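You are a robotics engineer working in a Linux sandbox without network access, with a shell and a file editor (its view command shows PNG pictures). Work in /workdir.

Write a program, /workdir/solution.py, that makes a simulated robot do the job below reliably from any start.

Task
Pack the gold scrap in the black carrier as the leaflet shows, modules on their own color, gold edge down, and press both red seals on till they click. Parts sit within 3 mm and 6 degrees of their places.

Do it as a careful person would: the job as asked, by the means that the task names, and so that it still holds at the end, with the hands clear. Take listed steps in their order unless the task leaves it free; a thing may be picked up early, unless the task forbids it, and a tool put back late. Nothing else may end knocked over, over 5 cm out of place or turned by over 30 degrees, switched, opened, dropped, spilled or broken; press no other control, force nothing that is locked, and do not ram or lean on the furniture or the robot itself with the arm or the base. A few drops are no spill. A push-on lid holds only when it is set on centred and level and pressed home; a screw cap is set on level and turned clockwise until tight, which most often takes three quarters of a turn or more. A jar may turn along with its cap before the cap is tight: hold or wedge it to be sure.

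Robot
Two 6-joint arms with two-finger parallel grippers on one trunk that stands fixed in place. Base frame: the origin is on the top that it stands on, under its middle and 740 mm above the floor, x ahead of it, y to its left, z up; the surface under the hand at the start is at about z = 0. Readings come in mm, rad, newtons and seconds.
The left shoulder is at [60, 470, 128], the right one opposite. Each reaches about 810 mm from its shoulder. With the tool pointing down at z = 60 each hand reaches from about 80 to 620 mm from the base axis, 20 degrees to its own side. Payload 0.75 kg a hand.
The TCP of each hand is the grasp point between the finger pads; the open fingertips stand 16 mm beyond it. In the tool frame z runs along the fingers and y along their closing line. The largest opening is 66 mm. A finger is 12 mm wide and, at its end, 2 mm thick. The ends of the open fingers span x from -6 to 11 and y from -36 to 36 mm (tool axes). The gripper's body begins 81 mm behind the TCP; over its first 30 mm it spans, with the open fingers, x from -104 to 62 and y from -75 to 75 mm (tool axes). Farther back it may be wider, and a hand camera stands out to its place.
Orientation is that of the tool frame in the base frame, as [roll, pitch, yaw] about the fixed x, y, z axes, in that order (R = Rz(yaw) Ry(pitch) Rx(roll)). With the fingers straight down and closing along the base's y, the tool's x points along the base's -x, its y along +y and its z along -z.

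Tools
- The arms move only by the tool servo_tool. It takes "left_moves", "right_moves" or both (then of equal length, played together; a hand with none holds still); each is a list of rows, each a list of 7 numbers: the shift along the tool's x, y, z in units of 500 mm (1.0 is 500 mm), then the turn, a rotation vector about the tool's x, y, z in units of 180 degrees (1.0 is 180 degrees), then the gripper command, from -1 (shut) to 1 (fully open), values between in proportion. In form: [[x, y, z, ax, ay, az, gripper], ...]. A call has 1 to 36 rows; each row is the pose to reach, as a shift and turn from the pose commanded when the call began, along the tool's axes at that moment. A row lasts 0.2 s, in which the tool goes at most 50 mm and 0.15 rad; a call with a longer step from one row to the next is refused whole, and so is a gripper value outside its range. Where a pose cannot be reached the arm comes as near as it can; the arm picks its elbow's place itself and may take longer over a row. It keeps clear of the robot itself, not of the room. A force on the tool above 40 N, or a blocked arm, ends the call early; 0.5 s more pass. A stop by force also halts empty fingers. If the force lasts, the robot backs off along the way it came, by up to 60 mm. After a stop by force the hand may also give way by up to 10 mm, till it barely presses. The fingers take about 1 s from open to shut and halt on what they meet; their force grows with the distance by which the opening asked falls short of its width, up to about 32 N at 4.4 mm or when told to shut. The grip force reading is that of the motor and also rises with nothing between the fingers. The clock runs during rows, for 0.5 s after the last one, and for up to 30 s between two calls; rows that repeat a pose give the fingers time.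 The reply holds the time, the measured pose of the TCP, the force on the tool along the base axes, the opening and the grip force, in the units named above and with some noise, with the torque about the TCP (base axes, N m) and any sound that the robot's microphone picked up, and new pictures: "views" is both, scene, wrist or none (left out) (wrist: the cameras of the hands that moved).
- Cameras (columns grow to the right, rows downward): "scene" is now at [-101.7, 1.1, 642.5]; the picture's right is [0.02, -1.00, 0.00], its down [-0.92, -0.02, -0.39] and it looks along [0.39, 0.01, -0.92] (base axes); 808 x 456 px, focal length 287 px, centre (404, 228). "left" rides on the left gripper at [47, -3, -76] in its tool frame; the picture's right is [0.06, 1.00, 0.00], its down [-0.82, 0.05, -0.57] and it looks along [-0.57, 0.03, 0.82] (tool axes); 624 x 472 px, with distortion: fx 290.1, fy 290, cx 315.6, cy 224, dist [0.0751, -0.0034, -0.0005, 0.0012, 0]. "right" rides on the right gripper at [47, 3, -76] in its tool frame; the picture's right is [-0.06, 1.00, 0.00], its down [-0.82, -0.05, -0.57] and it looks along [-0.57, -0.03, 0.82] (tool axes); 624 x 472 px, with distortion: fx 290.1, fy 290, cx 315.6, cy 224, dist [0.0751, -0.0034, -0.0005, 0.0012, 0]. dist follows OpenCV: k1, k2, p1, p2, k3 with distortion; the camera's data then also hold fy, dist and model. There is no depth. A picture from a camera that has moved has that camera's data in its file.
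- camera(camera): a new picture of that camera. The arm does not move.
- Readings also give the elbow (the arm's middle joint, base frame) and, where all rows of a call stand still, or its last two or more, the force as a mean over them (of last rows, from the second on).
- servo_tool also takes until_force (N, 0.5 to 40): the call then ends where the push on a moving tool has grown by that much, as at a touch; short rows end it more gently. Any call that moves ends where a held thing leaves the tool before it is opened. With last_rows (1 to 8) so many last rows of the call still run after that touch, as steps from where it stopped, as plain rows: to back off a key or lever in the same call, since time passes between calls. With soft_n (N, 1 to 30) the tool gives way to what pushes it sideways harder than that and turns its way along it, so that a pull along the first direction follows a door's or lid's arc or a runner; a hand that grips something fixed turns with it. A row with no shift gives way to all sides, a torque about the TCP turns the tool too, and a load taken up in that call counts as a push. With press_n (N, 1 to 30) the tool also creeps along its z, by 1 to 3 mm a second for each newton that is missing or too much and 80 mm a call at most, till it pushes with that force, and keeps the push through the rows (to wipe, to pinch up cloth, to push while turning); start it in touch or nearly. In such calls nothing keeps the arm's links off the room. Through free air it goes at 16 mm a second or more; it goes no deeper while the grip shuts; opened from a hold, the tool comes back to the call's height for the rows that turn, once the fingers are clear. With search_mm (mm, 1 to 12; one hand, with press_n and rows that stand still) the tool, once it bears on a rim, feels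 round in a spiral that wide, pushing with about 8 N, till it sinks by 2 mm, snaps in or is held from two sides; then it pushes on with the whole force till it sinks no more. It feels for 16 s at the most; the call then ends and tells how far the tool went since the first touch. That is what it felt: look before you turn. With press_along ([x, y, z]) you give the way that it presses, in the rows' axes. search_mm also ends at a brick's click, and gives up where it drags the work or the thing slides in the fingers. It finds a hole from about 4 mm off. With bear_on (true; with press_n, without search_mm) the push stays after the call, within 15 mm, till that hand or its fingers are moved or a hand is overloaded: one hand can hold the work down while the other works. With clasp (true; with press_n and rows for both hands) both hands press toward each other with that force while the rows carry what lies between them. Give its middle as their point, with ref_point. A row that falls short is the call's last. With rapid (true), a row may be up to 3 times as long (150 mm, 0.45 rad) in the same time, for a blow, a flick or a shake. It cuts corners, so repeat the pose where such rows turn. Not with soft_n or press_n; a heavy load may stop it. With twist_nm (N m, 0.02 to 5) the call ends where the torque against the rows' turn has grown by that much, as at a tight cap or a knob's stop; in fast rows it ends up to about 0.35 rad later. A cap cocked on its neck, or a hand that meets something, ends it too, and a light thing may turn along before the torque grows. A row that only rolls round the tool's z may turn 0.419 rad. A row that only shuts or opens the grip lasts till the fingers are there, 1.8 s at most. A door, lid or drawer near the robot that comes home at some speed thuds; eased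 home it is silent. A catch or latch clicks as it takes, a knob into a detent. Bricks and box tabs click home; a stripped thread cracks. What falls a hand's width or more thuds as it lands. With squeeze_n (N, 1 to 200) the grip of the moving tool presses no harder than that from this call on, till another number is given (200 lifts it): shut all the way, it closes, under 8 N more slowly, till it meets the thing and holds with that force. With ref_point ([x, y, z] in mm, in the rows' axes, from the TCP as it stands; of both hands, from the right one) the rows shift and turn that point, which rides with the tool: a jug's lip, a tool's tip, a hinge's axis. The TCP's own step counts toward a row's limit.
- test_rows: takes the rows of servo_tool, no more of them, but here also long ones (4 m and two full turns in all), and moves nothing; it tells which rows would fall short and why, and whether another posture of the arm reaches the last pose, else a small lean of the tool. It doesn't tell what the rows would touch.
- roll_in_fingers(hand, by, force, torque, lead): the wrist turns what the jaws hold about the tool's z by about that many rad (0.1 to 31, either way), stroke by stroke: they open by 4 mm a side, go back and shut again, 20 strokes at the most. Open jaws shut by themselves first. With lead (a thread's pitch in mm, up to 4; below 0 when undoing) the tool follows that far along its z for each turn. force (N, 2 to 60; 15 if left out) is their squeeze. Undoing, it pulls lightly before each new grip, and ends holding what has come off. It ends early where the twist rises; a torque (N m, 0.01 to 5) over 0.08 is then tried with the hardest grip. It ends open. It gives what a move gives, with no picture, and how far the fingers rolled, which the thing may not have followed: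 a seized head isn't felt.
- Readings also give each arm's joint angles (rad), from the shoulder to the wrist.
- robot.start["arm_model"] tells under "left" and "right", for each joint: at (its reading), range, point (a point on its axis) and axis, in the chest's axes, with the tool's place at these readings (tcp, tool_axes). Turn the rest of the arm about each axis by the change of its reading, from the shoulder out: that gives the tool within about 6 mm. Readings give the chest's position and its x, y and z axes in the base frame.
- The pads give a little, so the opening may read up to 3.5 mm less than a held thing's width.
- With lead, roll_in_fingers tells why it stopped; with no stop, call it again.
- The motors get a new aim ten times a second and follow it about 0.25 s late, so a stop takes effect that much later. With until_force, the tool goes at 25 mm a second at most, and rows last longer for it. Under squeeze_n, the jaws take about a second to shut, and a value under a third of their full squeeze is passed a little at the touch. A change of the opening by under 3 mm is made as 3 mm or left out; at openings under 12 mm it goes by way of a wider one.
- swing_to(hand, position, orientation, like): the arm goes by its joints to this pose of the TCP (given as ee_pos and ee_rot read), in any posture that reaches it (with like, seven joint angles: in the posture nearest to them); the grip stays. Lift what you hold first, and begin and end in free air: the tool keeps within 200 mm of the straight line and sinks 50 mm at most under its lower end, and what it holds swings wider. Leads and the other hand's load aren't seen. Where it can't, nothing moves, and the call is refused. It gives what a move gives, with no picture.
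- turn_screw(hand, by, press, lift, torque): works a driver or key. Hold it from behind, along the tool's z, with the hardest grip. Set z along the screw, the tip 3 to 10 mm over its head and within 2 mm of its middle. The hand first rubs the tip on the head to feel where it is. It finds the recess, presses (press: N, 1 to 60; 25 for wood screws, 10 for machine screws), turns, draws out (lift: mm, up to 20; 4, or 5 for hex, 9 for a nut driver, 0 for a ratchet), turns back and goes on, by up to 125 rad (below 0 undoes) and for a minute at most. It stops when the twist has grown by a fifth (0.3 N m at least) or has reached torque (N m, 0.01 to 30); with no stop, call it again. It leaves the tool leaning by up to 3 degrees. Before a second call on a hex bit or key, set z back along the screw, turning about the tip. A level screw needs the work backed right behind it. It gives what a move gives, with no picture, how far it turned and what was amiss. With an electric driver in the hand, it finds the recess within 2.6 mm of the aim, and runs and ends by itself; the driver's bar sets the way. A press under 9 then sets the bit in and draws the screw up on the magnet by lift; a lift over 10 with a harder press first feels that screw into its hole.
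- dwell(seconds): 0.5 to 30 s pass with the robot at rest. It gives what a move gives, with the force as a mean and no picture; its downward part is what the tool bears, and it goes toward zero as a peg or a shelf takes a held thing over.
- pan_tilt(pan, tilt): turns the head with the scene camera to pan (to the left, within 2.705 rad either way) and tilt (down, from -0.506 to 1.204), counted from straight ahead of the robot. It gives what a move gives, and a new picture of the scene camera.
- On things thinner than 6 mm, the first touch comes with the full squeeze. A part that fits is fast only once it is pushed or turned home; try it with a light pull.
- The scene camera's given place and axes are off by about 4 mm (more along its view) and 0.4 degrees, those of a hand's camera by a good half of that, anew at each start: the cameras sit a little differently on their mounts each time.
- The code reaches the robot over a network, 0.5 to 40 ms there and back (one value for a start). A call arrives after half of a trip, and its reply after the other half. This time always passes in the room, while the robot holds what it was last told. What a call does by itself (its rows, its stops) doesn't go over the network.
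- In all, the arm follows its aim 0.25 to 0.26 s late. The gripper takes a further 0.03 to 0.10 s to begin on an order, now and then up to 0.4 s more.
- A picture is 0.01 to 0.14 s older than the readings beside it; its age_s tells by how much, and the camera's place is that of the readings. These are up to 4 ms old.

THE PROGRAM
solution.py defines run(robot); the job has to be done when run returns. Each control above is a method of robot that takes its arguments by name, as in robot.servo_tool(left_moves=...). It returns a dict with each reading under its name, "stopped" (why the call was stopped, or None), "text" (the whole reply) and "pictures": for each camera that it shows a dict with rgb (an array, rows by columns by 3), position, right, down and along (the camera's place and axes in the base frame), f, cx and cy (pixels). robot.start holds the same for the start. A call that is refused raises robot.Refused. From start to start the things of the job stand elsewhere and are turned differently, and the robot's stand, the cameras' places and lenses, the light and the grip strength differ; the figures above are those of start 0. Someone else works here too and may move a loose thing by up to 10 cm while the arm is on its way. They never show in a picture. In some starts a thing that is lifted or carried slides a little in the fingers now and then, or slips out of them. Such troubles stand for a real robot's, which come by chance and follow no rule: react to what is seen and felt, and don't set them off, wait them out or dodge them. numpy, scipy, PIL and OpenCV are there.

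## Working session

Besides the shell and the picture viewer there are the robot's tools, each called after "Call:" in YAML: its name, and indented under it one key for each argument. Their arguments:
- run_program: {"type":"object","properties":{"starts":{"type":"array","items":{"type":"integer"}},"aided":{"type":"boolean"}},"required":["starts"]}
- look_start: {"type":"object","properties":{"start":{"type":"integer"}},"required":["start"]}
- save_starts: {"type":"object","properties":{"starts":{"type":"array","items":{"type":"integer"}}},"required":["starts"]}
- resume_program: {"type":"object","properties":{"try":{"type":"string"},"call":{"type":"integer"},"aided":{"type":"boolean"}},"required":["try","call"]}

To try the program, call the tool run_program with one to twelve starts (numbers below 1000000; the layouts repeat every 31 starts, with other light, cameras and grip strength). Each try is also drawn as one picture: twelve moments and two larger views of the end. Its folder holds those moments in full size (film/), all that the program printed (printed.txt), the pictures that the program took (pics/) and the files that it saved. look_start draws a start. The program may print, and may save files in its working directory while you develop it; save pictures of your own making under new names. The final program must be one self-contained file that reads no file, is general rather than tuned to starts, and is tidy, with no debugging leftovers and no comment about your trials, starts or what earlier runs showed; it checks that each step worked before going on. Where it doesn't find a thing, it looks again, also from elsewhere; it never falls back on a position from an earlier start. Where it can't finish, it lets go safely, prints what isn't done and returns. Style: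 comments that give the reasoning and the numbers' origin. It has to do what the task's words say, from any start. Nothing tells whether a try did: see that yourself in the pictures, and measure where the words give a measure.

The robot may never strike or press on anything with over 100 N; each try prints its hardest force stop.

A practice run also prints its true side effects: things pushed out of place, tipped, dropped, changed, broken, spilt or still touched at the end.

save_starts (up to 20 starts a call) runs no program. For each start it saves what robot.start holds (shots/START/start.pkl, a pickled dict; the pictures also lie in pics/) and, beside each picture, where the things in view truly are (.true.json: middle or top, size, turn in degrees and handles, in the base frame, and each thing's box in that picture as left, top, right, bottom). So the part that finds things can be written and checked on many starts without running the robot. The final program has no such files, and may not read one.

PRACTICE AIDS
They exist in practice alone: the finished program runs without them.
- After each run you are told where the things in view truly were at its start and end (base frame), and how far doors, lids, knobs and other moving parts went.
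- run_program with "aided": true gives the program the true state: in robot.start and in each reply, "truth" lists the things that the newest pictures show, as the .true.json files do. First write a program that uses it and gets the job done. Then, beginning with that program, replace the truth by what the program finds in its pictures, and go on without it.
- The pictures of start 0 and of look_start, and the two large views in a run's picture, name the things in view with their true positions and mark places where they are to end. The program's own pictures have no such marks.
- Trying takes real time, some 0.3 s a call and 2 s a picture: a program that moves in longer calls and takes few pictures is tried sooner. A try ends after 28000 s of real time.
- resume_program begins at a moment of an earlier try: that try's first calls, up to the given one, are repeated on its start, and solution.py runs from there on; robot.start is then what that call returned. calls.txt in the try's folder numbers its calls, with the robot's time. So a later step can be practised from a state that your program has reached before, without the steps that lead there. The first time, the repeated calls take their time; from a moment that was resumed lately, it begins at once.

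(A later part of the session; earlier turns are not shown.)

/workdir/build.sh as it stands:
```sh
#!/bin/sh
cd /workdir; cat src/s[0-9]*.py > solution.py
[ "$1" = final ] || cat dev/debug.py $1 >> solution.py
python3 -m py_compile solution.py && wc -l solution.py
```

```bash
cd /workdir && ./build.sh final && md5sum solution.py final_039.py && cat src/s4_arms.py
```

```text
2286 solution.py
73f25420165176c2975c247247e7004c  solution.py
73f25420165176c2975c247247e7004c  final_039.py
# ----------------------------------------------------------------------------
# The arms
# ----------------------------------------------------------------------------
JOINT_ERROR = np.full(6, 0.025)     # the readings are specified to be off by up to 6 degrees in all
PLAY = np.array([1.0, 1.0, 1.0, 0.004, 0.004, 0.004])       # flex and backlash, which vary with posture
MOUNT_ERROR = np.array([2, 2, 2, 0.003, 0.003, 0.003])
SAG = np.array([0, 0.012, 0.008, 0, 0, 0])                  # shoulder and elbow rest below their aim
# Friction lets each joint stop anywhere within some 4 to 10 mrad of its aim.  Swung out by
# more than twice that and brought back, it always comes from one side and stops repeatably.
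SWING = np.array([0.018, 0, 0, 0.025, 0.025, 0.03])
SLACK = np.array([0.004, 0.016, 0.013, 0, 0, 0])            # how far an aim must go back to reverse a joint
STIFFNESS = 1e3 * np.repeat([225, 65], 3)                   # N mm per rad: torque read against a joint's lag
ROW_SHIFT, ROW_TURN, ROWS = 40.0, 0.11, 18                  # well inside servo_tool's limits


class Trouble(Exception):
    """A step did not work; it may be tried again."""


class Collision(Trouble):
    """An arm has run into something."""


@functools.lru_cache(16)
def gripper_balls(width):
    """The gripper as balls (x, y, z, radius) in the tool frame; the radii include some leeway."""
    balls = [(x, y, -93, 24) for x in (-16, 16) for y in range(-60, 61, 20)]                 # rail
    balls += [(48, 0, -81, 21)]                                                              # camera
    balls += [(x, y, z, 24) for x, z in ((-60, -130), (-96, -121)) for y in (-17, 17)]       # bracket
    balls += [(0, 0, z, 50) for z in (-135, -170, -205)]                                     # wrist
    for height in (0, 3, 6, 10, 14, 19, 25, 32, 38, 44, 51, 62, 76):   # the fingers taper to their tips
        half, thick, radius = min(5 + 0.4 * height, 29), min(2 + 0.435 * height, 26), 0.03 * height
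        # All round the finger, so close that a 6 mm post cannot slip between two balls.
        across, through = np.linspace(-half, half, int(half / 3.5) + 3), np.linspace(0, thick, int(thick / 7) + 2)
        balls += [(TIP[0] + x, side * (width / 2 + y), TIP[2] - height, radius) for side in (-1, 1)
                  for x in across for y in through if abs(x) == half or y in (0, thick)]
    return np.array(balls, float)


def gripper_shape(width):
    """The gripper as boxes, for what it hides from the other hand's camera."""
    s = Shape()
    s.box(0, 0, 34, 76, -108, -78)
    s.box(0, 0, 45, 45, -200, -108)
    for low, high in zip((0, 6, 13, 22, 35, 53), (6, 13, 22, 35, 53, 94)):
        half, thick = min(5 + 0.4 * high, 29), min(2 + 0.435 * high, 26)
        for side in (-1, 1):
            s.box(TIP[0], side * (width + thick - 1) / 2, half, (thick + 1) / 2, TIP[2] - high, TIP[2] - low)
    return s


def moved_balls(T, balls):
    return np.c_[apply(T, balls[:, :3]), balls[:, 3]]


def arm_balls(shoulder, q):
    """Upper arm and forearm, which are about 70 mm thick."""
    upper = shift(*shoulder) @ turn(2, q[0]) @ turn(1, q[1])
    elbow = apply(upper, UPPER_ARM)
    wrist = apply(upper @ shift(*UPPER_ARM) @ turn(1, q[2]), [0, 0, FOREARM])
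    return np.c_[np.vstack([np.linspace(shoulder, elbow, 6)[3:], np.linspace(elbow, wrist, 6)[1:]]), np.full(8, 52)]


def strain(q):
    """How awkward a posture is: infinite beyond the joints' ranges, high with the arm stretched."""
    room = np.minimum(q - JOINT_MIN, JOINT_MAX - q)
    outreach = UPPER_ARM[0] * np.cos(q[1]) + UPPER_ARM[2] * np.sin(q[1]) + FOREARM * np.sin(q[1] + q[2])
    if room.min() < 0 or outreach < 80:     # with the wrist right over the shoulder, the arm is singular
        return np.inf
    return (np.maximum(0, 1 - room / [0.2, 0.2, 0.6, 0.2, 0.2, 0.2]) ** 2) @ [2, 2, 6, 2, 2, 2]


class Arm:
    """One arm.  Poses are true ones; joint angles and aim are in terms of the readings."""

    def __init__(self, start, call, kalman, side):
        self.call, self.kalman, self.side = call, kalman, side
        self.shoulder = np.add(start["chest position"], start["arm_model"][side]["point"][1])
        self.offsets, self.play, self.mount_error = kalman.add(JOINT_ERROR), kalman.add(PLAY), kalman.add(MOUNT_ERROR)
        self.q = None
        self.read(start)
        self.aim = forward(self.shoulder, self.q)
        self.mount = inv(self.aim) @ camera_pose(start["pictures"][side])
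        self.fingers = Thing(kalman, "fingers", EYE, FIXED, self)
        self.opening, self.lead, self.held, self.grasp = OPEN, -SAG, None, None
        self.parked = self.calibrated = False

    def read(self, reply):
        rot = Rotation.from_euler("xyz", reply[self.side + "_ee_rot"]).as_matrix()
        self.locate(pose(rot, reply[self.side + "_ee_pos"]))
        self.width, self.reply = reply[self.side + "_width"], reply
        self.shape = gripper_shape(self.width)

    def locate(self, reading):
        q = inverse(self.shoulder, reading)
        if self.q is not None:
            self.kalman.forget(self.play, PLAY, 0.99 * np.exp(-norm(q - self.q) / 0.5))
        self.q = q

    def world(self, x=None):
        x = self.kalman.x if x is None else x
        return nudged(forward(self.shoulder, self.q + x[self.offsets]), x[self.play])

    def unknowns(self):
        return np.r_[self.offsets, self.play]

    def camera_mount(self, x=None):
        return self.mount @ nudged(EYE, (self.kalman.x if x is None else x)[self.mount_error])

    def joints(self, T):
        """What the joints read with the tool truly at T."""
        return inverse(self.shoulder, nudged(T, -self.kalman.x[self.play])) - self.kalman.x[self.offsets]

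    def balls(self, q, gripper):
        true = q + self.kalman.x[self.offsets]
        return np.vstack([moved_balls(forward(self.shoulder, true), gripper), arm_balls(self.shoulder, true)])

    def work_space(self, T):
        """The room that the arm takes up as it works at T and above."""
        return np.vstack([self.balls(self.joints(raised(T, height)), gripper_balls(OPEN)) for height in (0, 45, 90)])

    def send(self, aims):
        """One servo_tool call through these aims; returns what was amiss, if anything."""
        steps = [inv(self.aim) @ T for T in aims]
        rows = [[*(D[:3, 3] / 500), *(rotvec(D) / np.pi), 2 * self.opening / OPEN - 1] for D in steps]
        self.call("servo_tool", **{self.side + "_moves": np.array(rows).tolist()})
        self.aim, self.parked = aims[-1], False
        ended = self.reply["stopped"] or "".join(re.findall(".* out of reach.*", self.reply["text"]))
        if ended:       # the robot then holds the place where it stands
            self.aim = forward(self.shoulder, self.q)
        return ended or "".join(re.findall(".* leant on .*", self.reply["text"]))

    def follow(self, path):
        """Move through these joint readings, in as many rows as it takes."""
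        q, aims = inverse(self.shoulder, self.aim), []
        for goal in path:
            goal = np.clip(goal + self.lead, JOINT_MIN - 0.03, JOINT_MAX + 0.03)
            ends = [forward(self.shoulder, p) for p in np.linspace(q, goal, 5)]
            steps = np.array([gap(a, b) for a, b in zip(ends, ends[1:])])
            count = int(4 * max(norm(steps[:, :3]).max() / ROW_SHIFT, norm(steps[:, 3:]).max() / ROW_TURN)) + 1
            aims += [forward(self.shoulder, p) for p in np.linspace(q, goal, count + 1)[1:]]
            q = goal
        for i in range(0, len(aims), ROWS):
            stopped = self.send(aims[i:i + ROWS])
            if stopped:
                trouble = Trouble if re.search("left the tool|out of reach", stopped) else Collision
                raise trouble(f"the {self.side} arm was stopped: {stopped}")

    def glide(self, start, goal, step=3.0):
        """The joint path along a straight line, in rows of step mm."""
        d = gap(goal, start)
        count = int(np.ceil(max(norm(d[:3]), 100 * norm(d[3:])) / step - 1e-6))
        return [self.joints(nudged(start, d * (i + 1) / count)) for i in range(count)]

    def grip(self, opening):
        self.opening = min(opening, OPEN)
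        self.send([self.aim])

    def approach(self, T, away, onward=()):
        """Back off from T, swing every joint to one side, come in slowly and go on along a joint path."""
        far, near = self.joints(shift(*(40 * away)) @ T), shift(*(12 * away)) @ T
        back = [self.joints(shift(*(18 * away)) @ T)] if norm(gap(self.world(), T)[:3]) < 15 else []
        self.follow(back + [far, far + SWING, far + SWING, far, self.joints(near), self.joints(near)]
                    + self.glide(near, T) + list(onward))

    def learn(self, T, gain):
        """Where the joints stop short of T this time, they will the next: lead them by as much."""
        self.lead = self.lead + gain * np.clip(self.joints(T) - self.q, -0.02, 0.02)

    def back_off(self, away, distance):
        """Leave in a straight line the way it came, taking up the joints' slack at once."""
        path = self.glide(self.world(), shift(*(distance * away)) @ self.world(), 10)
        slack = SLACK * np.clip((path[1] - self.q) / 0.01, -1, 1)
        self.follow([q + slack for q in path])

    def press_down(self, force):
        """Push straight down, with about this force, on what the hand touches.

        With an aim that simply lay lower, the soft arm would also push outward by a third of the force.
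        So each joint is led by just the torque that the force puts on it.
        """
        def height(q):
            return apply(forward(self.shoulder, q), TIP)[2]

        levers = np.array([height(self.q + d) - height(self.q) for d in 1e-4 * np.eye(6)]) / 1e-4
        self.follow([self.q - force * levers / STIFFNESS] * 3)

    def joint_readings(self, q):
        """All seven joints as the robot counts them: the third is fixed, the left arm is mirrored."""
        sign = -1 if self.side == "left" else 1
        return [sign * q[0], q[1], 0.0, q[2], sign * q[3], q[4], sign * q[5]]

    def park_pose(self):
        """Above the arm's own base, where it hides nothing on the table from the scene camera."""
        side = np.sign(self.shoulder[1])
        return shift(self.shoulder[0], self.shoulder[1], 260) @ turn(2, 0.3 * side) @ shift(190) @ DOWN

    def swing(self, T):
        angles = Rotation.from_matrix(T[:3, :3]).as_euler("xyz")
        self.call("swing_to", hand=self.side, position=T[:3, 3].tolist(), orientation=angles.tolist(),
                  like=np.array(self.joint_readings(inverse(self.shoulder, T))).tolist())
        self.aim = forward(self.shoulder, self.q) if self.reply["stopped"] else T


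class Obstacles:
    """The table, the things' boxes and the robot's own parts."""

    def __init__(self, placed_boxes, balls=np.zeros((0, 4))):
        self.balls = balls
        self.rot = np.concatenate([np.tile(T[:3, :3], (len(boxes), 1, 1)) for T, boxes in placed_boxes])
        self.middle = np.vstack([apply(T, boxes[:, :3]) for T, boxes in placed_boxes])
        self.half = np.vstack([boxes[:, 3:] for _, boxes in placed_boxes])

    def clearance(self, balls, enough=20.0):
        points, radii = balls[:, :3], balls[:, 3]
        least = min(enough, (points[:, 2] - radii).min())
        reach = np.einsum("nij,nj->ni", abs(self.rot), self.half) + enough
        near = (abs(points[:, None] - self.middle) < reach + radii[:, None, None]).all(2)
        i, n = near.nonzero()
        if len(i):
            out = abs(np.einsum("kij,ki->kj", self.rot[n], points[i] - self.middle[n])) - self.half[n]
            least = min(least, (norm(np.maximum(out, 0)) + np.minimum(out.max(1), 0) - radii[i]).min())
        if len(self.balls):
            least = min(least, ball_clearance(balls, self.balls))
        return least


def ball_clearance(a, b):
    return (cdist(a[:, :3], b[:, :3]) - a[:, 3:] - b[:, 3]).min()
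```

```bash
cd /workdir && cat src/s5_cell.py
```

```text
# ----------------------------------------------------------------------------
# The work cell: what is where, and how to move among it
# ----------------------------------------------------------------------------
HEAD_ERROR = np.array([4, 4, 6, 0.008, 0.008, 0.008])       # 4 mm and 0.4 degrees, as specified
HEAD_TILT = 1.15                                            # shows the table from the trunk to its far edge
STANDING = np.array([2, 2, 0.2, 0.008, 0.008, 0.02])         # a module can lean in its slot


class Cell:
    def __init__(self, robot):
        self.robot, self.kalman = robot, Filter()
        self.arms = [Arm(robot.start, self.call, self.kalman, side) for side in ("left", "right")]
        self.head_error = self.kalman.add(HEAD_ERROR)
        self.view_errors = [self.kalman.add(PLAY) for _ in range(5)]    # of the pictures of one hunt
        self.things, self.carrier, self.rack, self.clicked = [], None, None, False
        stand = Shape()
        for half, top in ((54, 45), (40, 110), (32, 700)):      # the trunk: foot, joint and post
            stand.box(0, 0, half, half, 0, top)
        for arm in self.arms:
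            stand.box(*arm.shoulder[:2], 100, 100, 0, 25)
            for halves in ((92, 40), (70, 70), (40, 92)):       # the robot keeps a hand up to 100 mm off a shoulder
                stand.box(*arm.shoulder[:2], *halves, 0, 200)
        self.fixtures = [(EYE, stand.boxes)]

    def call(self, control, **arguments):
        """Use one of the robot's controls.  Both arms are read each time: an idle one creeps by millimetres."""
        try:
            reply = getattr(self.robot, control)(**arguments)
        except self.robot.Refused as refusal:
            raise Trouble(f"the robot refuses: {refusal}") from refusal
        for arm in self.arms:
            arm.read(reply)
        for sound in re.findall("snap|click|pop", " ".join(re.findall("heard.*", reply["text"]))):
            self.clicked = sound != "pop"       # a seal pops as it is pulled off
        return reply

    def other(self, arm):
        return self.arms[arm is self.arms[0]]

    def all(self, kind):
        return [t for t in self.things if t.kind == kind]

    def obstacles(self, without=(), beside=None):
        """Everything that is not in a hand; beside an arm, the other arm and its load as well."""
        placed = [(t.world(), t.shape.boxes) for t in self.things if t not in without
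                  and (beside is None or t is not beside.held) and (t is self.carrier or not t.lost)]
        if beside is None:
            return Obstacles(self.fixtures + placed)
        other = self.other(beside)
        return Obstacles(self.fixtures + placed, other.balls(other.q, gripper_balls(other.width)))

    # -- moving ---------------------------------------------------------------
    def make_room(self, arm, T):
        """Send the other arm away if it is idle and stands near where this one is to work."""
        other = self.other(arm)
        if not other.held and ball_clearance(arm.work_space(T), other.balls(other.q, gripper_balls(OPEN))) < 15:
            self.park(other)

    def way(self, arm, T):
        """The plainest way to T that keeps clear of everything: (mm to spare, joint path)."""
        gripper = gripper_balls(max(arm.width, arm.opening))
        if arm.held:
            load = apply(arm.held.local(), arm.held.shape.surface(arm.held.shape.extent / 14 + 3))
            gripper = np.vstack([gripper, np.c_[load, np.zeros(len(load))]])
        obstacles, start, goal = self.obstacles(beside=arm), arm.world(), arm.joints(T)

        def clearance(q):
            return obstacles.clearance(arm.balls(q, gripper))

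        # Things may have been moved since they were seen, so a long way is at least as high as any of them.
        levels = (0 if norm(gap(T, start)[:3]) < 80 else 125, 170, 240)
        fold, stretch = np.array([0, -0.3, 0.2, 0, 0.1, 0]), np.array([0, 0.4, -0.7, 0, 0.3, 0])
        random, best = np.random.default_rng(0), (-np.inf, None)
        detours = list(itertools.product(levels, [0.5], (0 * fold, fold, stretch, 2 * fold, 2 * stretch)))
        detours += [(random.choice(levels), random.uniform(0, 1, 6), size * random.normal(size=6))
                    for size in np.linspace(0.1, 0.6, 250)]     # each joint moves early or late, and swerves
        for level, share, swerve in detours:
            a, b = (np.clip(arm.joints(raised(P, max(0, level - P[2, 3]))), JOINT_MIN, JOINT_MAX) for P in (start, T))
            path = [arm.q, a, np.clip(a + share * (b - a) + swerve, JOINT_MIN, JOINT_MAX), b, goal]
            if best[1] and (forward(arm.shoulder, path[2])[2, 3] < level - 40 or strain(path[2]) == np.inf):
                continue
            steps = np.vstack([np.linspace(p, q, int(abs(q - p).max() / 0.03) + 2) for p, q in zip(path, path[1:])])
            # Near either end the way need only be as free as that end is.
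            ends = [(q, clearance(q)) for q in (arm.q, goal)] + [(q, max(3, clearance(q))) for q in (a, b)]
            need = np.minimum(18, np.min([free - 2 + 80 * norm(steps - q) for q, free in ends], 0))
            spare = np.inf
            for i in random.permutation(len(steps)):
                spare = min(spare, clearance(steps[i]) - need[i])
                if spare <= best[0]:
                    break
            if spare > best[0]:
                best = (spare, [q for p, q in zip(path, path[1:]) if norm(q - p) > 1e-3])
            if spare >= 0:
                break
        return best

    def travel(self, arm, T, yielding=False):
        other = self.other(arm)
        spare, path = self.way(arm, T)
        if spare < 0 and not (yielding or other.parked or other.held and other.world()[2, 3] < 150):
            with contextlib.suppress(Trouble):
                self.park(other, yielding=True)
            spare, path = self.way(arm, T)
        if spare < -12:
            raise Trouble(f"the {arm.side} arm has no free way")
        arm.follow(path + path[-1:] * 2)        # the last two rows let the arm come to rest

    def park(self, arm, yielding=False):
        if not arm.parked:
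            self.travel(arm, arm.park_pose(), yielding)
            arm.swing(arm.park_pose())      # an absolute pose, so the aim is known exactly again
            arm.parked = True

    # -- looking --------------------------------------------------------------
    def look(self, arm):
        picture = self.robot.camera(camera=arm.side)["pictures"][arm.side]
        arm.locate(camera_pose(picture) @ inv(arm.mount))
        view = View(picture, lambda x=None: arm.world(x) @ arm.camera_mount(x),
                    np.r_[arm.unknowns(), arm.mount_error], [self.other(arm)])
        if not arm.calibrated and arm.width > OPEN - 1:
            fit = Fit(self.kalman, view, arm.fingers, [])
            if fit.share > 0.6:
                self.kalman.accept(fit)
        view.mask_fingers(arm.camera_mount(), max(arm.width, 0))
        return view

    def overview(self, pan=0.0):
        """A picture from the head, with the hands out of the way."""
        for arm in self.arms:
            self.park(arm)
        picture = self.call("pan_tilt", pan=pan, tilt=HEAD_TILT)["pictures"]["scene"]
        given = camera_pose(picture)
        return View(picture, lambda x=None: given @ nudged(EYE, (self.kalman.x if x is None else x)[self.head_error]),
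                    self.head_error)

    def viewpoint(self, point, distances, arms, cost, busy=None):
        """The cheapest (arm, pose) with the point in sight above the fingers; None if there is none."""
        options, gripper = [], gripper_balls(OPEN)
        obstacles, screens = self.obstacles(), self.obstacles(without=[arm.held for arm in self.arms])
        for arm, distance in itertools.product(arms, distances):
            sight = shift(0.3 * distance - 47, 0, 76 - 0.95 * distance)     # 17 degrees off the tool's axis
            for heading, lean in itertools.product(np.arange(0, 360, 20) * DEG, np.array([0, 15, 30, 45]) * DEG):
                T = shift(*point) @ turn(2, heading) @ DOWN @ turn(1, -lean) @ sight
                q = arm.joints(T)
                options.append((strain(q) + 0.3 * norm(q - arm.q) + arm.parked + cost(T @ arm.mount), arm, T))
        for _, arm, T in sorted((o for o in options if o[0] < np.inf), key=lambda option: option[0]):
            balls, ray = arm.balls(arm.joints(T), gripper), np.linspace(apply(T, arm.mount[:3, 3]), point, 30)[:-8]
            if (obstacles.clearance(balls) >= 15 and screens.clearance(np.c_[ray, np.zeros(22)]) > 0
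                    and (busy is None or ball_clearance(balls, busy) >= 20)):
                return arm, T
        return None

    def look_at(self, point, distance, arms=None, unlike=(), slant=0.0):
        """A picture of the point from about slant off the upright, and well away from these earlier camera poses."""
        def cost(camera):
            ray = unit(camera[:3, 3] - point)
            apart = np.array([norm(unit(P[:3, 3] - point) - ray) for P in unlike])
            if (apart < 0.35).any() or any(norm(rotvec(inv(P) @ camera)) < 0.7 for P in unlike):
                return np.inf
            return 2 * abs(np.arccos(ray[2]) - slant) + 4 * slant * np.exp(-2 * apart ** 2).sum()

        found = self.viewpoint(point, [distance], arms or [arm for arm in self.arms if not arm.held], cost)
        if not found:
            raise Trouble("no hand camera can get a view of the place")
        arm, T = found
        if not self.other(arm).held:
            self.park(self.other(arm))
        arm.opening = OPEN
        self.travel(arm, T)
        return self.look(arm)

    def track(self, view, thing, doubt=PUSHED, enough=0.5, guess=None):
        """Refine a thing that may have moved by doubt: whether it was seen, or None if it is out of sight."""
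        fit = Fit(self.kalman, view, thing, self.things)
        seen = fit.share > min(enough, 0.45)    # shadows swallow edges, and chance does not put them where expected
        if fit.share < 0.9 and doubt is not None:
            loosened, moved = self.refit(view, thing, doubt, guess)
            if moved.evidence > fit.evidence + 0.15 * abs(fit.evidence) + 0.4 and moved.share > enough:
                self.kalman.P, fit, seen = loosened.P, moved, True
        if seen:
            self.kalman.accept(fit)
        return None if fit.expected < 12 else seen

    def refit(self, view, thing, doubt, guess):
        """The filter and the fit on the assumption that the thing has moved by about doubt."""
        loosened, aliases = Filter(self.kalman), []
        loosened.loosen(thing.block, doubt)
        if thing.kind in MODULES:
            facing = abs(unit(view.world()[:3, 3] - thing.centre()) @ thing.world()[:3, 1]) > 0.5
            if facing or not isinstance(thing.parent, Arm):     # edge on, the fingers hide a held one's end
                loosened.loosen(thing.block, np.r_[12 * thing.local()[:3, 0], 0, 0, 0][None])
            if facing:      # the row of packages also fits when it is shifted by one or two
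                aliases = [shift(k * PITCH) for k in (-2, -1, 1, 2)]
        fits = [Fit(loosened, view, thing, self.things, guess)]
        T = view.world() @ fits[0].relative(fits[0].x)
        fits += [Fit(loosened, view, thing, self.things, T @ alias) for alias in aliases]
        return loosened, max(fits, key=lambda fit: fit.evidence - fit.surprise / 10)

    def known(self, besides):
        return [t for t in self.things if besides not in (t, t.parent) and not t.lost]

    def candidates(self, view, thing):
        """Rough poses at which the thing may stand upright in a picture from the head."""
        shape, height = thing.shape, PEDESTAL_TOP * (thing.kind in CHIP_HALF)
        if thing in self.things and shape.extent > 100:     # moved by 10 cm at most
            yield align(view, shape, flattened(thing.world()), 125, 45)[1]
        reach, tried = max(8, 0.55 * shape.blob), []
        for seed in seeds(view, shape, height + shape.anchor[2], self.known(thing)):
            if len(tried) < 8 and all(norm(seed - earlier) > 0.7 * reach for earlier in tried):
                tried.append(seed)
                yield align(view, shape, shift(*(seed - shape.anchor)), reach, shape.period / 2)[1]

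    def detect(self, view, thing, enough=0.55):
        """Seek an upright thing of this kind that is not yet accounted for, and place the thing there."""
        others = self.known(thing)
        alike = twins(thing, others)
        taken = Obstacles(self.fixtures + [(t.world(), t.shape.boxes) for t in others])
        best, before, eye = (enough, None), (thing.base, thing.parent), view.world()[:3, 3]
        doubt = LEVEL if thing.kind in CHIP_HALF else RESTING
        for T in self.candidates(view.without(bodies(alike)), thing):
            trial = Filter(self.kalman)
            trial.forget(thing.block, doubt)
            thing.base, thing.parent = T, None
            fit = Fit(trial, view, thing, self.things)
            centre, X = thing.centre(fit.x), fit.relative(fit.x)
            twin = any(norm(np.cross(t.centre() - eye, unit(centre - eye))) < t.shape.boxes[0, 3:5].min() + 6
                       for t in alike)
            load = [(X @ t.local(), t.shape.boxes) for t in self.things if t.parent is thing]
            whole = len(view.outline(thing.shape, X, load, masked=False)[0])
            merit = min(fit.share, fit.hits / (0.6 * whole + 3))        # most of it must show
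            if merit > best[0] and not twin and taken.clearance(np.array([[*centre[:2], max(centre[2], 1), 0]])) > 0.5:
                best = (merit, T)
            if best[0] > 0.85:
                break
        thing.base, thing.parent = before
        if best[1] is None:
            return False
        thing.put(best[1], doubt)
        self.kalman.accept(Fit(self.kalman, view, thing, self.things))
        return True

    def seen_from_head(self, thing, near):
        return any(self.detect(self.overview(pan), thing) for pan in (0, 0.35 * np.sign(near[1] + 1e-6)))

    def views_round(self, spot, distance):
        """Pictures of spot(), from above and then from all sides, which stay valid when the arm moves on."""
        cameras = []
        for block in self.view_errors:
            view = self.look_at(spot(), distance, unlike=cameras, slant=0.7 * bool(cameras))
            if self.carrier and not self.carrier.lost:      # it tells where the camera really is
                self.track(view, self.carrier, PUSHED, 0.6)
            cameras.append(view.world())
            self.kalman.forget(block, PLAY)
            view.world = lambda x=None, T=cameras[-1], i=block: nudged(T, (self.kalman.x if x is None else x)[i])
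            view.unknowns, view.hands = block, []
            yield view

    def hunt(self, thing, spot, hopeful):
        """Seek the thing round a spot; unless hopeful, only if the first picture shows some of its colour there."""
        middle = spot = np.r_[spot[:2], max(15, thing.shape.core[:, 2].mean())]
        hunt, last = Hunt(thing, self.known(thing), middle, thing in self.things), thing.world()
        with contextlib.suppress(Trouble):      # some spots are out of the cameras' reach
            for count, view in enumerate(self.views_round(lambda: spot, 210 + thing.shape.extent / 2), 1):
                hunt.add(view)
                densest = hunt.densest()
                if densest is None and count == 1 and not hopeful:
                    break
                if densest is not None and thing.kind != "lid":     # the carrier is as black as the lid's handle
                    spot = densest
                if count >= 3 and hunt.conclude(self.kalman, last):
                    # At the edge of the pictures or of the grid, a thing is easily taken the wrong way round.
                    return norm((thing.centre() - middle)[:2]) < 100 or self.hunt(thing, thing.centre(), True)
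        return False

    def spots(self, thing, near):
        """(spot, hopeful): where it was last, then where the head suspects it, then outward over the whole table."""
        if thing.kind == "lid" and self.seen_from_head(thing, near):
            yield thing.centre(), True
        if thing in self.things:
            yield near, True
        known = self.known(thing)
        suspects = seeds(self.overview().without(bodies(twins(thing, known))), thing.shape, 18, known)[:12]
        yield from zip(sorted(suspects, key=lambda spot: norm((spot - near)[:2]) > 250), (True, False, False, False))
        grid = [np.array([x, y, 0.0]) for x in (110, 310, 510) for y in range(-500, 501, 200)]
        yield from ((spot, False) for spot in sorted(grid, key=lambda spot: norm(spot - near)))

    def racked(self, view):
        """(kind, rough pose) of each module that stands in the rack and is not accounted for."""
        for y in RACK_Y:
            T = self.rack.world() @ shift(0, y, RACK_FLOOR)
            if all(norm(t.world()[:3, 3] - T[:3, 3]) > 12 for t in self.things if t.kind in MODULES and not t.lost):
                score, T, kind = max(((*align(view, SHAPES[kind], T, 8, 3), kind) for kind in MODULES),
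                                     key=lambda option: option[0])
                if score > 0.25:        # between its neighbours, little but its rim shows
                    yield kind, T @ shift(-(inv(self.rack.world()) @ T)[0, 3])      # it stands in the rack's middle

    def seen_in_rack(self, thing, spot):
        """A module that slips out over the rack can drop back into a slot."""
        if thing.kind not in MODULES or norm((spot - self.rack.centre())[:2]) > 120:
            return False
        view, last = self.look_at(self.rack.centre(), 220), thing.world()
        for kind, T in self.racked(view):
            thing.put(T, STANDING)
            if kind == thing.kind and self.track(view, thing, STANDING, 0.25):
                return True
        thing.put(last, ASKEW)
        return False

    def find(self, thing, near):
        """Find a thing anew.  The carrier can only slide, and the head sees it well enough."""
        if not (self.seen_from_head(thing, near) if thing.kind == "carrier" else
                any(self.hunt(thing, spot, hopeful) or self.seen_in_rack(thing, spot)
                    for spot, hopeful in self.spots(thing, near))):
            raise Trouble(f"the {thing.kind} is nowhere to be seen")
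        thing.lost = False
        if thing not in self.things:
            self.things.append(thing)

    # -- the first survey -----------------------------------------------------
    def survey_table(self):
        view, missing = self.overview(), []
        counts = {"carrier": 1, "leaflet": 1, "rack": 1, "lid": 1, "bar": 1, "seal": 2, "large chip": 2}
        for kind, count in counts.items():
            for _ in range(count - len(self.all(kind))):
                thing = Thing(self.kalman, kind, EYE)
                found = self.detect(view, thing, 0.45)
                (self.things if found else missing).append(thing)
        for thing in missing:
            if thing.kind != "leaflet":
                self.find(thing, TABLE_MIDDLE)
            elif self.seen_from_head(thing, TABLE_MIDDLE):      # it matters only as an obstacle
                self.things.append(thing)
        self.carrier, self.rack = self.all("carrier")[0], self.all("rack")[0]

    def calibrate(self, arm):
        """Two views of the carrier tell most of what this arm's readings are off by."""
        seen = []
        for radius in (60, 20, 20, 20):
            view = self.look_at(self.carrier.world()[:3, 3], 300, [arm], seen)
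            guess = align(view, self.carrier.shape, self.carrier.world(), radius, 10)[1]
            if self.track(view, self.carrier, PUSHED, 0.7, guess):
                seen.append(view.world())
            else:
                self.find(self.carrier, self.carrier.world()[:3, 3])
            if len(seen) == 2:
                arm.calibrated = True
                return
        raise Trouble(f"the {arm.side} camera does not see the carrier")

    def survey_rack(self):
        rack, seen = self.rack, []
        for _ in range(3):
            view = self.look_at(rack.world()[:3, 3], 220, unlike=seen)
            seen.append(view.world())
            self.track(view, rack, PUSHED, 0.3)
            for kind, T in self.racked(view):
                module = Thing(self.kalman, kind, T, STANDING)
                if self.track(view, module, STANDING, 0.25):
                    self.things.append(module)
            if all(len(self.all(kind)) == 3 for kind in MODULES):
                break
        for kind in MODULES:    # one that is not in the rack is looked for when its turn comes
            for _ in range(3 - len(self.all(kind))):
                self.things.append(Thing(self.kalman, kind, rack.world()))
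                self.things[-1].lost = True
        self.things.remove(rack)
        self.fixtures.append((rack.world(), rack.shape.boxes))

    def survey_chips(self):
        """The head sees the small chips poorly, but they wait among the large ones."""
        for chip in self.all("large chip"):
            self.track(self.look_at(chip.centre(), 200), chip)
        while len(self.all("small chip")) < 2:
            self.find(Thing(self.kalman, "small chip", EYE), np.mean([t.centre() for t in self.all("large chip")], 0))
        for kind in CHIP_HALF:      # the foam blocks stay when the chips have left
            self.fixtures += [(shift(*t.world()[:2, 3]), np.array([[0, 0, 2, 40, 45, 2], [0, 0, 8, 11, 11, 7.5]]))
                              for t in self.all(kind)]
```

```bash
cd /workdir && ls runs | tail -20 && ls runs/046_start335 | head -20 && wc -l runs/046_start335/log.txt && cat runs/046_start335/printed.txt | tail -40
```

```text
040_start326
040_start327
040_start328
040_start329
040_start330
041_start331
041_start332
041_start333
041_start334
041_start335
041_start336
041_start337
041_start338
041_start339
041_start340
042_start335
043_start335
044_start335
045_start335
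046_start335
calls.txt
film
film.png
log.txt
ov001.jpg
ov002.jpg
ov003.jpg
ov004.jpg
ov005.jpg
ov006.jpg
ov007.jpg
ov008.jpg
ov009.jpg
ov010.jpg
ov011.jpg
ov012.jpg
ov013.jpg
ov014.jpg
ov015.jpg
ov016.jpg
2269 runs/046_start335/log.txt
the bar does not go down into its place
the bar does not go down into its place
the bar does not go down into its place
the bar does not go down into its place
the bar does not sit right
the bar does not go down into its place
the bar does not sit right
the bar does not sit right
the bar does not go down into its place
the bar does not sit right
the bar does not sit right
the bar does not sit right
Not done: bar, lid, seal, seal
```

```bash
cd /workdir && cat dev/lg.sh; cat dev/debug.py; grep -n -E "^\s*(pack|insert|pick|hand_over|set_down|TROUBLE|Trouble|verify)|does not|missed|slipped" runs/046_start335/log.txt | head -100
```

```text
#!/bin/sh
# lg.sh run from to : compact log
f=/workdir/runs/$1/log.txt
awk -v a=${2:-0} -v b=${3:-99999} '$1+0>=a && $1+0<=b && $2 ~ /^#/' $f | sed -E 's/^ *([0-9]+)\.[0-9] #[0-9]+ +/\1 /; s/\[ +/[/g; s/ +/ /g; s/\. / /g; s/ \]/]/g; s/ module/M/g; s/ chip/C/g; s/ tilt 0.0//; s/true yaw/ty/; s/-0 /0 /g' | cut -c1-${W:-190}


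# ============================ development only ===============================
import pickle, time, traceback, os
np.set_printoptions(suppress=True, precision=2, linewidth=220)
_LOG = open('log.txt', 'w'); _D = dict(cell=None, n=0, calls=0, t=0.0, truth=None, depth=0)
def L(*a): print(f"{_D['t']:6.1f} #{_D['calls']}", *a, file=_LOG, flush=True)
class _Rob:
    def __init__(s, r): s._r = r; s.start = r.start; s.Refused = r.Refused
    def __getattr__(s, name):
        f = getattr(s._r, name)
        def g(**kw):
            try: r = f(**kw)
            except Exception as e: L('   !!', name, 'refused', e); raise
            _D['calls'] += 1; _D['t'] = r.get('time', _D['t'])
            if r.get('pictures'): _D['truth'] = r.get('truth'); _D['pic'] = list(r['pictures'].values())[0]
            odd = [l for l in r['text'].split('\n') if l and not l.startswith(('left_', 'right_', 'chest', 'head', 'time', 'truth', 'left joints allow', 'right joints allow', 'stops so far', 'stopped in'))]
            if name not in ('camera', 'pan_tilt') and (odd or r['stopped']): L('   !!', name, r['stopped'], odd)
            return r
        return g
class _P(pickle.Pickler):
    def persistent_id(s, o):
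        if isinstance(o, _Rob) or getattr(o, '__name__', '') == 'call': return 'robot'
        if isinstance(o, Shape): return 'shape ' + next((k for k, v in SHAPES.items() if v is o), '')
        if isinstance(o, type) and o.__module__ == __name__: return 'class ' + o.__name__
def _name(t): return f"{t.kind}{[u for u in _D['cell'].things if u.kind == t.kind].index(t) if t in _D['cell'].things else '?'}"
def _fmt(T):
    return f"{T[:3, 3].round(1)} yaw {np.degrees(np.arctan2(T[1, 0], T[0, 0])):.1f} tilt {np.degrees(np.arccos(np.clip(T[2, 2], -1, 1))):.1f}"
_NM = {'carrier': 'shipping carrier', 'green module': 'memory module', 'blue module': 'memory module', 'large chip': 'large ceramic chip', 'small chip': 'small ceramic chip', 'bar': 'keeper bar', 'lid': 'carrier lid', 'seal': 'press seal'}
_H = {'carrier': 26, 'green module': 15, 'blue module': 15, 'large chip': 4, 'small chip': 4, 'bar': 7.8, 'lid': 37, 'seal': 8.3}
def _truth(t):
    tr = _D['truth']
    if not tr or t.kind not in _NM: return ''
    tr = [o for o in (tr if isinstance(tr, list) else tr['things']) if o['name'] == _NM[t.kind]]
    if not tr: return ''
    c = apply(t.world(), [0, 0, _H[t.kind]]); o = min(tr, key=lambda o: norm(c - o['centre']))
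    return f"ERR {(c - o['centre']).round(1)} true yaw {o['yaw']} tilt {o['tilt']}"
def _overlay(view, extra=()):
    im = (255 * (view.rgb[:, :, ::-1] / 255.) ** 0.65).astype('uint8').copy(); ts = _D['cell'].things + [t for t in extra if t not in _D['cell'].things]
    for t in ts:
        rows, uv, n = view.outline(t.shape, inv(view.world()) @ t.world(), [(inv(view.world()) @ o.world(), o.shape.boxes) for o in ts + view.hands if o is not t])
        for u in uv: im[int(round(u[1])), int(round(u[0]))] = (0, 255, 255)
    cv2.imwrite(f"ov{view.n:03d}.jpg", im, [cv2.IMWRITE_JPEG_QUALITY, 93])
def _wrap(cls, name, before=None, after=None):
    f = getattr(cls, name)
    def g(s, *a, **k):
        if before: before(s, *a, **k)
        r = f(s, *a, **k)
        if after: after(r, s, *a, **k)
        return r
    setattr(cls, name, g)
def _snap(view, cell, arm=None, **k):
    _D['n'] += 1; view.n = _D['n']; side = arm.side if isinstance(arm, Arm) else 'scene'
    keep = [a.reply for a in cell.arms]
    for a in cell.arms: a.reply = None
    pic = dict(_D['pic']); pic['rgb'] = cv2.imencode('.png', pic['rgb'])[1]
    with open(f"st{view.n:03d}.pkl", 'wb') as f: _P(f).dump(dict(cell=cell, side=side, pic=pic, truth=_D['truth'], call=_D['calls']))
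    for a, r in zip(cell.arms, keep): a.reply = r
    L(f"  look {view.n} {side}"); _overlay(view)
_wrap(Cell, 'look', after=_snap); _wrap(Cell, 'overview', after=_snap)
_wrap(Cell, '__init__', before=lambda s, r: _D.update(cell=s))
_FITS = []
_wrap(Fit, '__init__', after=lambda r, s, *a, **k: _FITS.append(f"{s.hits}/{s.expected}e{s.evidence:.1f}s{getattr(s, 'surprise', 0):.1f}"))
def _tr(r, cell, view, t, *a, **k):
    L(f"   {'ok  ' if r else 'FAIL'} {_name(t)} {' '.join(_FITS[:2] + _FITS[2:][-1:])} {_fmt(t.world())}", f"nudge {cell.kalman.x[t.block] * [1, 1, 1, 57.3, 57.3, 57.3]}" if isinstance(t.parent, Arm) else '', _truth(t)); _overlay(view, [t])
for n in ('track', 'detect'): _wrap(Cell, n, before=lambda *a, **k: _FITS.clear(), after=_tr)
def _ap(r, arm, T, *a, **k): L(f"  approach {arm.side[0]} miss {gap(arm.world(), T) * [1, 1, 1, 1e3, 1e3, 1e3]} lead {(arm.lead * 1e3).round(0)} q2 {arm.q[2]:.2f}")
_wrap(Arm, 'learn', before=lambda s, *a: _ap(None, s, *a))
_wrap(Arm, 'approach', before=lambda s, T, away, on=(): L('  approach-try') if len(on) else None)
_wrap(Arm, 'grip', after=lambda r, arm, o: L(f"  grip {arm.side[0]} {o:.0f} -> {arm.width} F {arm.reply[arm.side + '_grasp_force']}"))
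def _mf(r, s, t, seat):
    arm = t.parent if isinstance(t.parent, Arm) else None
    if not arm and (norm(r.mean(0)) > 25 or _D.get('mf') == (_D['calls'], tuple(r.mean(0).round(1))) or abs(r[:, :2]).max() > 25): return
    _D['mf'] = (_D['calls'], tuple(r.mean(0).round(1)))
    L(f"  misfit {r.mean(0).round(1)} z {r[:, 2].round(1)}", f"F {arm.reply[arm.side + '_force']} w {arm.width} aim-q {gap(arm.aim, forward(arm.shoulder, arm.q + arm.lead))[:3].round(1)}" if arm else '')
_wrap(Packer, 'misfit', after=_mf)
if hasattr(Packer, 'report'): _wrap(Packer, 'report', before=lambda s, t, seat, seen: s.misfit(t, seat))
def _arg(a):
    if isinstance(a, Arm): return a.side
    if isinstance(a, Thing): return _name(a)
    if isinstance(a, Grasp): return f"G({apply(a.T, TIP).round(0)} z {a.T[:3, 2]} x {a.T[:3, 0]})"
    if isinstance(a, np.ndarray) and a.shape == (4, 4): return _fmt(a)
    return str(a)[:60]
for cls, names in ((Packer, 'pack take set_down hand_over insert release verify regroup press_home'), (Cell, 'park find calibrate hunt')):
    for n in names.split():
        if hasattr(cls, n): _wrap(cls, n, before=lambda s, *a, n=n, **k: None if n == 'park' and a[0].parked else L(n.upper() if n == 'pack' else n, *map(_arg, a)))
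_RF = []
_wrap(Hunt, 'refined', after=lambda r, s, *a: _RF.append(f"{r[0]:.1f}/{r[1]:.2f}"))
def _cc(r, h, *a):
    L(f"   {'FOUND' if r else 'NOTYET'} {_name(h.thing)} v{len(h.views)} {' '.join(_RF)} {_fmt(h.thing.world())}", _truth(h.thing))
    for v, _ in h.views: _overlay(v, [h.thing])
_wrap(Hunt, 'conclude', before=lambda *a: _RF.clear(), after=_cc)
for n in ('direct', 'relay', 'resting', 'handover'):
    _wrap(Planner, n, after=lambda r, s, *a, n=n: None if n == 'direct' and a[0] is not s.holds or n == 'direct' and len(a[1]) and a[1][0][2, 3] == 0 else L('  plan', n, len(s.holds), f'{r[0]:.1f}' if r else None))
_wrap(Trouble, '__init__', before=lambda s, *a: L('TROUBLE', *a))
_run = run
def run(robot):
    t0 = time.time()
    try: _run(_Rob(robot))
    except Exception: traceback.print_exc(limit=-4); L(traceback.format_exc())
    L('END real', round(time.time() - t0), 'cpu', round(time.process_time()), 'rss', __import__('resource').getrusage(0).ru_maxrss // 1024, [(a.side, (a.kalman.x[a.offsets] * 1e3).round(0), a.kalman.x[a.mount_error]) for a in _D['cell'].arms])
_wrap(Arm, 'press_down', before=lambda s, f: _D.update(z=s.world()[:3, 3]), after=lambda r, s, f: f and L('  pressed', s.world()[:3, 3] - _D['z'], s.reply[s.side + '_force'], s.width))
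def _sent(r, s, aims):
    d = inverse(s.shoulder, s.aim) - s.lead - s.q
    Q = np.array([inverse(s.shoulder, T) for T in aims]); g = gap(forward(s.shoulder, s.q + s.lead), s.aim)
    if len(aims) > 5 and abs(Q[0] - Q[-1]).max() > 0.15 or norm(g[:3]) > 12: L(f"  sent {s.side[0]} n{len(aims)} lag {(d * 1e3).round(0)} mm {g[:3].round(0)} |{norm(g[:3]):.0f}| q {Q[-1]} q4max {Q[:, 4].max():.2f} q4min {Q[:, 4].min():.2f} held {s.held and s.held.kind}")
_wrap(Arm, 'send', after=_sent)
935: 925.9 #510 TROUBLE the bar does not go down into its place
1048: 986.6 #553 TROUBLE the bar does not go down into its place
1165:1059.9 #600 TROUBLE the bar does not go down into its place
1326:1234.8 #680 TROUBLE the bar does not go down into its place
1455:1315.9 #734 TROUBLE the bar does not sit right
1625:1432.9 #810 TROUBLE the bar does not go down into its place
1735:1525.8 #860 TROUBLE the bar does not sit right
1866:1622.4 #923 TROUBLE the bar does not sit right
1986:1713.3 #977 TROUBLE the bar does not go down into its place
2070:1769.7 #1015 TROUBLE the bar does not sit right
2162:1842.0 #1060 TROUBLE the bar does not sit right
2264:1921.9 #1111 TROUBLE the bar does not sit right
```

```bash
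cd /workdir && grep -n -E "#[0-9]+ (PACK|take|set_down|hand_over|insert|release|verify|press_home|find|hunt)" runs/046_start335/log.txt | head -70 | cut -c1-170
```

```text
42:  39.5 #21 find small chip? [ 424.88 -346.51   22.3 ]
47:  47.8 #25 hunt small chip? [ 422. -484.   18.] True
58:  59.8 #31 find small chip? [ 424.88 -346.51   22.3 ]
62:  74.1 #35 hunt small chip? [ 436. -236.   18.] True
83: 120.6 #49 hunt small chip? [ 402. -314.   18.] False
95: 148.2 #57 PACK green module2 [-100.    0.    8.] yaw 90.0 tilt 0.0
97: 148.2 #57 take right green module2 G([-32.   0.  19.] z [ 0.  0. -1.] x [-1.  0. -0.]) [-0. -0.  1.]
108: 173.6 #66 insert right [-100.    0.    8.] yaw 90.0 tilt 0.0
161: 220.5 #95 release right
169: 226.5 #101 verify green module2 [-100.    0.    8.] yaw 90.0 tilt 0.0 [<<run_path>.View object at 0x7fc404ae7570>, <<run_path>.Vie
173: 226.5 #101 PACK green module1 [-80.   0.   8.] yaw 90.0 tilt 0.0
175: 226.5 #101 take right green module1 G([32.  0. 19.] z [-0.  0. -1.] x [ 1. -0. -0.]) [-0. -0.  1.]
191: 281.1 #115 insert right [-80.   0.   8.] yaw -90.0 tilt 0.0
245: 327.0 #145 release right
253: 333.1 #151 verify green module1 [-80.   0.   8.] yaw -90.0 tilt 0.0 [<<run_path>.View object at 0x7fc404b4b6b0>, <<run_path>.Vie
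257: 333.1 #151 PACK green module0 [-60.   0.   8.] yaw 90.0 tilt 0.0
259: 333.1 #151 take right green module0 G([-32.   0.  19.] z [ 0.  0. -1.] x [-1.  0. -0.]) [-0.  0.  1.]
271: 374.0 #163 insert right [-60.   0.   8.] yaw -90.0 tilt 0.0
300: 410.7 #183 release right
305: 416.1 #188 verify green module0 [-60.   0.   8.] yaw -90.0 tilt 0.0 [<<run_path>.View object at 0x7fc404b480f0>]
308: 416.1 #188 PACK blue module2 [-40.   0.   8.] yaw 90.0 tilt 0.0
310: 416.1 #188 take right blue module2 G([32.  0. 19.] z [-0.  0. -1.] x [ 1. -0. -0.]) [-0.  0.  1.]
319: 432.6 #197 insert right [-40.   0.   8.] yaw 90.0 tilt 0.0
372: 470.7 #226 release right
379: 476.6 #232 verify blue module2 [-40.   0.   8.] yaw 90.0 tilt 0.0 [<<run_path>.View object at 0x7fc404afff70>, <<run_path>.Vie
383: 476.6 #232 PACK blue module1 [-20.   0.   8.] yaw 90.0 tilt 0.0
385: 476.6 #232 take right blue module1 G([32.  0. 19.] z [-0.  0. -1.] x [ 1. -0. -0.]) [-0. -0.  1.]
395: 493.7 #241 insert right [-20.   0.   8.] yaw 90.0 tilt 0.0
452: 541.3 #274 release right
459: 547.3 #280 verify blue module1 [-20.   0.   8.] yaw 90.0 tilt 0.0 [<<run_path>.View object at 0x7fc407907570>, <<run_path>.Vie
463: 547.3 #280 PACK blue module0 [0. 0. 8.] yaw 90.0 tilt 0.0
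465: 547.3 #280 take right blue module0 G([-32.   0.  19.] z [ 0.  0. -1.] x [-1.  0. -0.]) [-0.  0.  1.]
475: 563.4 #288 insert right [0. 0. 8.] yaw -90.0 tilt 0.0
530: 607.4 #319 release right
538: 613.4 #325 verify blue module0 [0. 0. 8.] yaw -90.0 tilt 0.0 [<<run_path>.View object at 0x7fc404b49950>, <<run_path>.Vie
542: 613.4 #325 PACK large chip1 [ 48.  -38.   13.4] yaw 0.0 tilt 0.0
544: 613.4 #325 take right large chip1 G([0. 0. 1.] z [ 0.  0. -1.] x [-1.  0. -0.]) [-0.  0.  1.]
556: 632.7 #335 insert right [ 48.  -38.   13.4] yaw 0.0 tilt 0.0
604: 677.6 #361 release right
611: 682.7 #366 verify large chip1 [ 48.  -38.   13.4] yaw 0.0 tilt 0.0 [<<run_path>.View object at 0x7fc404ae4910>]
614: 682.7 #366 PACK large chip0 [48.  38.  13.4] yaw 0.0 tilt 0.0
616: 682.7 #366 take right large chip0 G([0. 0. 1.] z [ 0.  0. -1.] x [-1.  0. -0.]) [0. 0. 1.]
628: 702.1 #376 insert right [48.  38.  13.4] yaw 0.0 tilt 0.0
688: 740.7 #399 release right
696: 746.0 #404 verify large chip0 [48.  38.  13.4] yaw 0.0 tilt 0.0 [<<run_path>.View object at 0x7fc404ae4910>]
699: 746.0 #404 PACK small chip1 [ 99.  -38.   13.4] yaw 0.0 tilt 0.0
701: 746.0 #404 take right small chip1 G([0. 0. 1.] z [ 0.  0. -1.] x [-0. -1. -0.]) [-0.01 -0.    1.  ]
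714: 768.5 #415 insert right [ 99.  -38.   13.4] yaw 90.0 tilt 0.0
739: 782.2 #424 release right
748: 787.4 #429 verify small chip1 [ 99.  -38.   13.4] yaw 90.0 tilt 0.0 [<<run_path>.View object at 0x7fc404b498b0>]
751: 787.4 #429 PACK small chip0 [99.  38.  13.4] yaw 0.0 tilt 0.0
753: 787.4 #429 take right small chip0 G([-0. -0.  2.] z [ 0.    0.17 -0.98] x [-0.   -0.98 -0.17]) [ 0. -0.  1.]
764: 804.3 #439 insert right [99.  38.  13.4] yaw 90.0 tilt 0.0
793: 818.1 #448 release right
802: 823.6 #453 verify small chip0 [99.  38.  13.4] yaw 90.0 tilt 0.0 [<<run_path>.View object at 0x7fc404b499f0>]
805: 823.6 #453 PACK bar0 [-50.   0.  38.] yaw 0.0 tilt 0.0
807: 823.6 #453 take right bar0 G([0. 0. 6.] z [ 0.34 -0.   -0.94] x [ 0.94 -0.    0.34]) [-0. -0.  1.]
821: 850.8 #464 insert right [-50.   0.  38.] yaw 180.0 tilt 0.0
937: 925.9 #510 PACK bar0 [-50.   0.  38.] yaw 0.0 tilt 0.0
939: 925.9 #510 insert right [-50.   0.  38.] yaw 0.0 tilt 0.0
1050: 986.6 #553 PACK bar0 [-50.   0.  38.] yaw 0.0 tilt 0.0
1052: 986.6 #553 insert right [-50.   0.  38.] yaw 180.0 tilt 0.0
1167:1059.9 #600 PACK bar0 [-50.   0.  38.] yaw 0.0 tilt 0.0
1169:1059.9 #600 set_down right [279.5  20.    4.2] yaw 0.0 tilt 3.4
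1178:1085.5 #608 release right
1185:1090.6 #613 find bar0 [279.68  19.97  11.86]
1186:1090.6 #613 hunt bar0 [279.68  19.97  11.86] True
1201:1119.6 #624 take right bar0 G([ 0. -0.  6.] z [-0.34  0.   -0.94] x [ 0.94 -0.   -0.34]) [ 0. -0.  1.]
1216:1168.7 #637 insert right [-50.   0.  38.] yaw 0.0 tilt 0.0
1328:1234.8 #680 PACK bar0 [-50.   0.  38.] yaw 0.0 tilt 0.0
```

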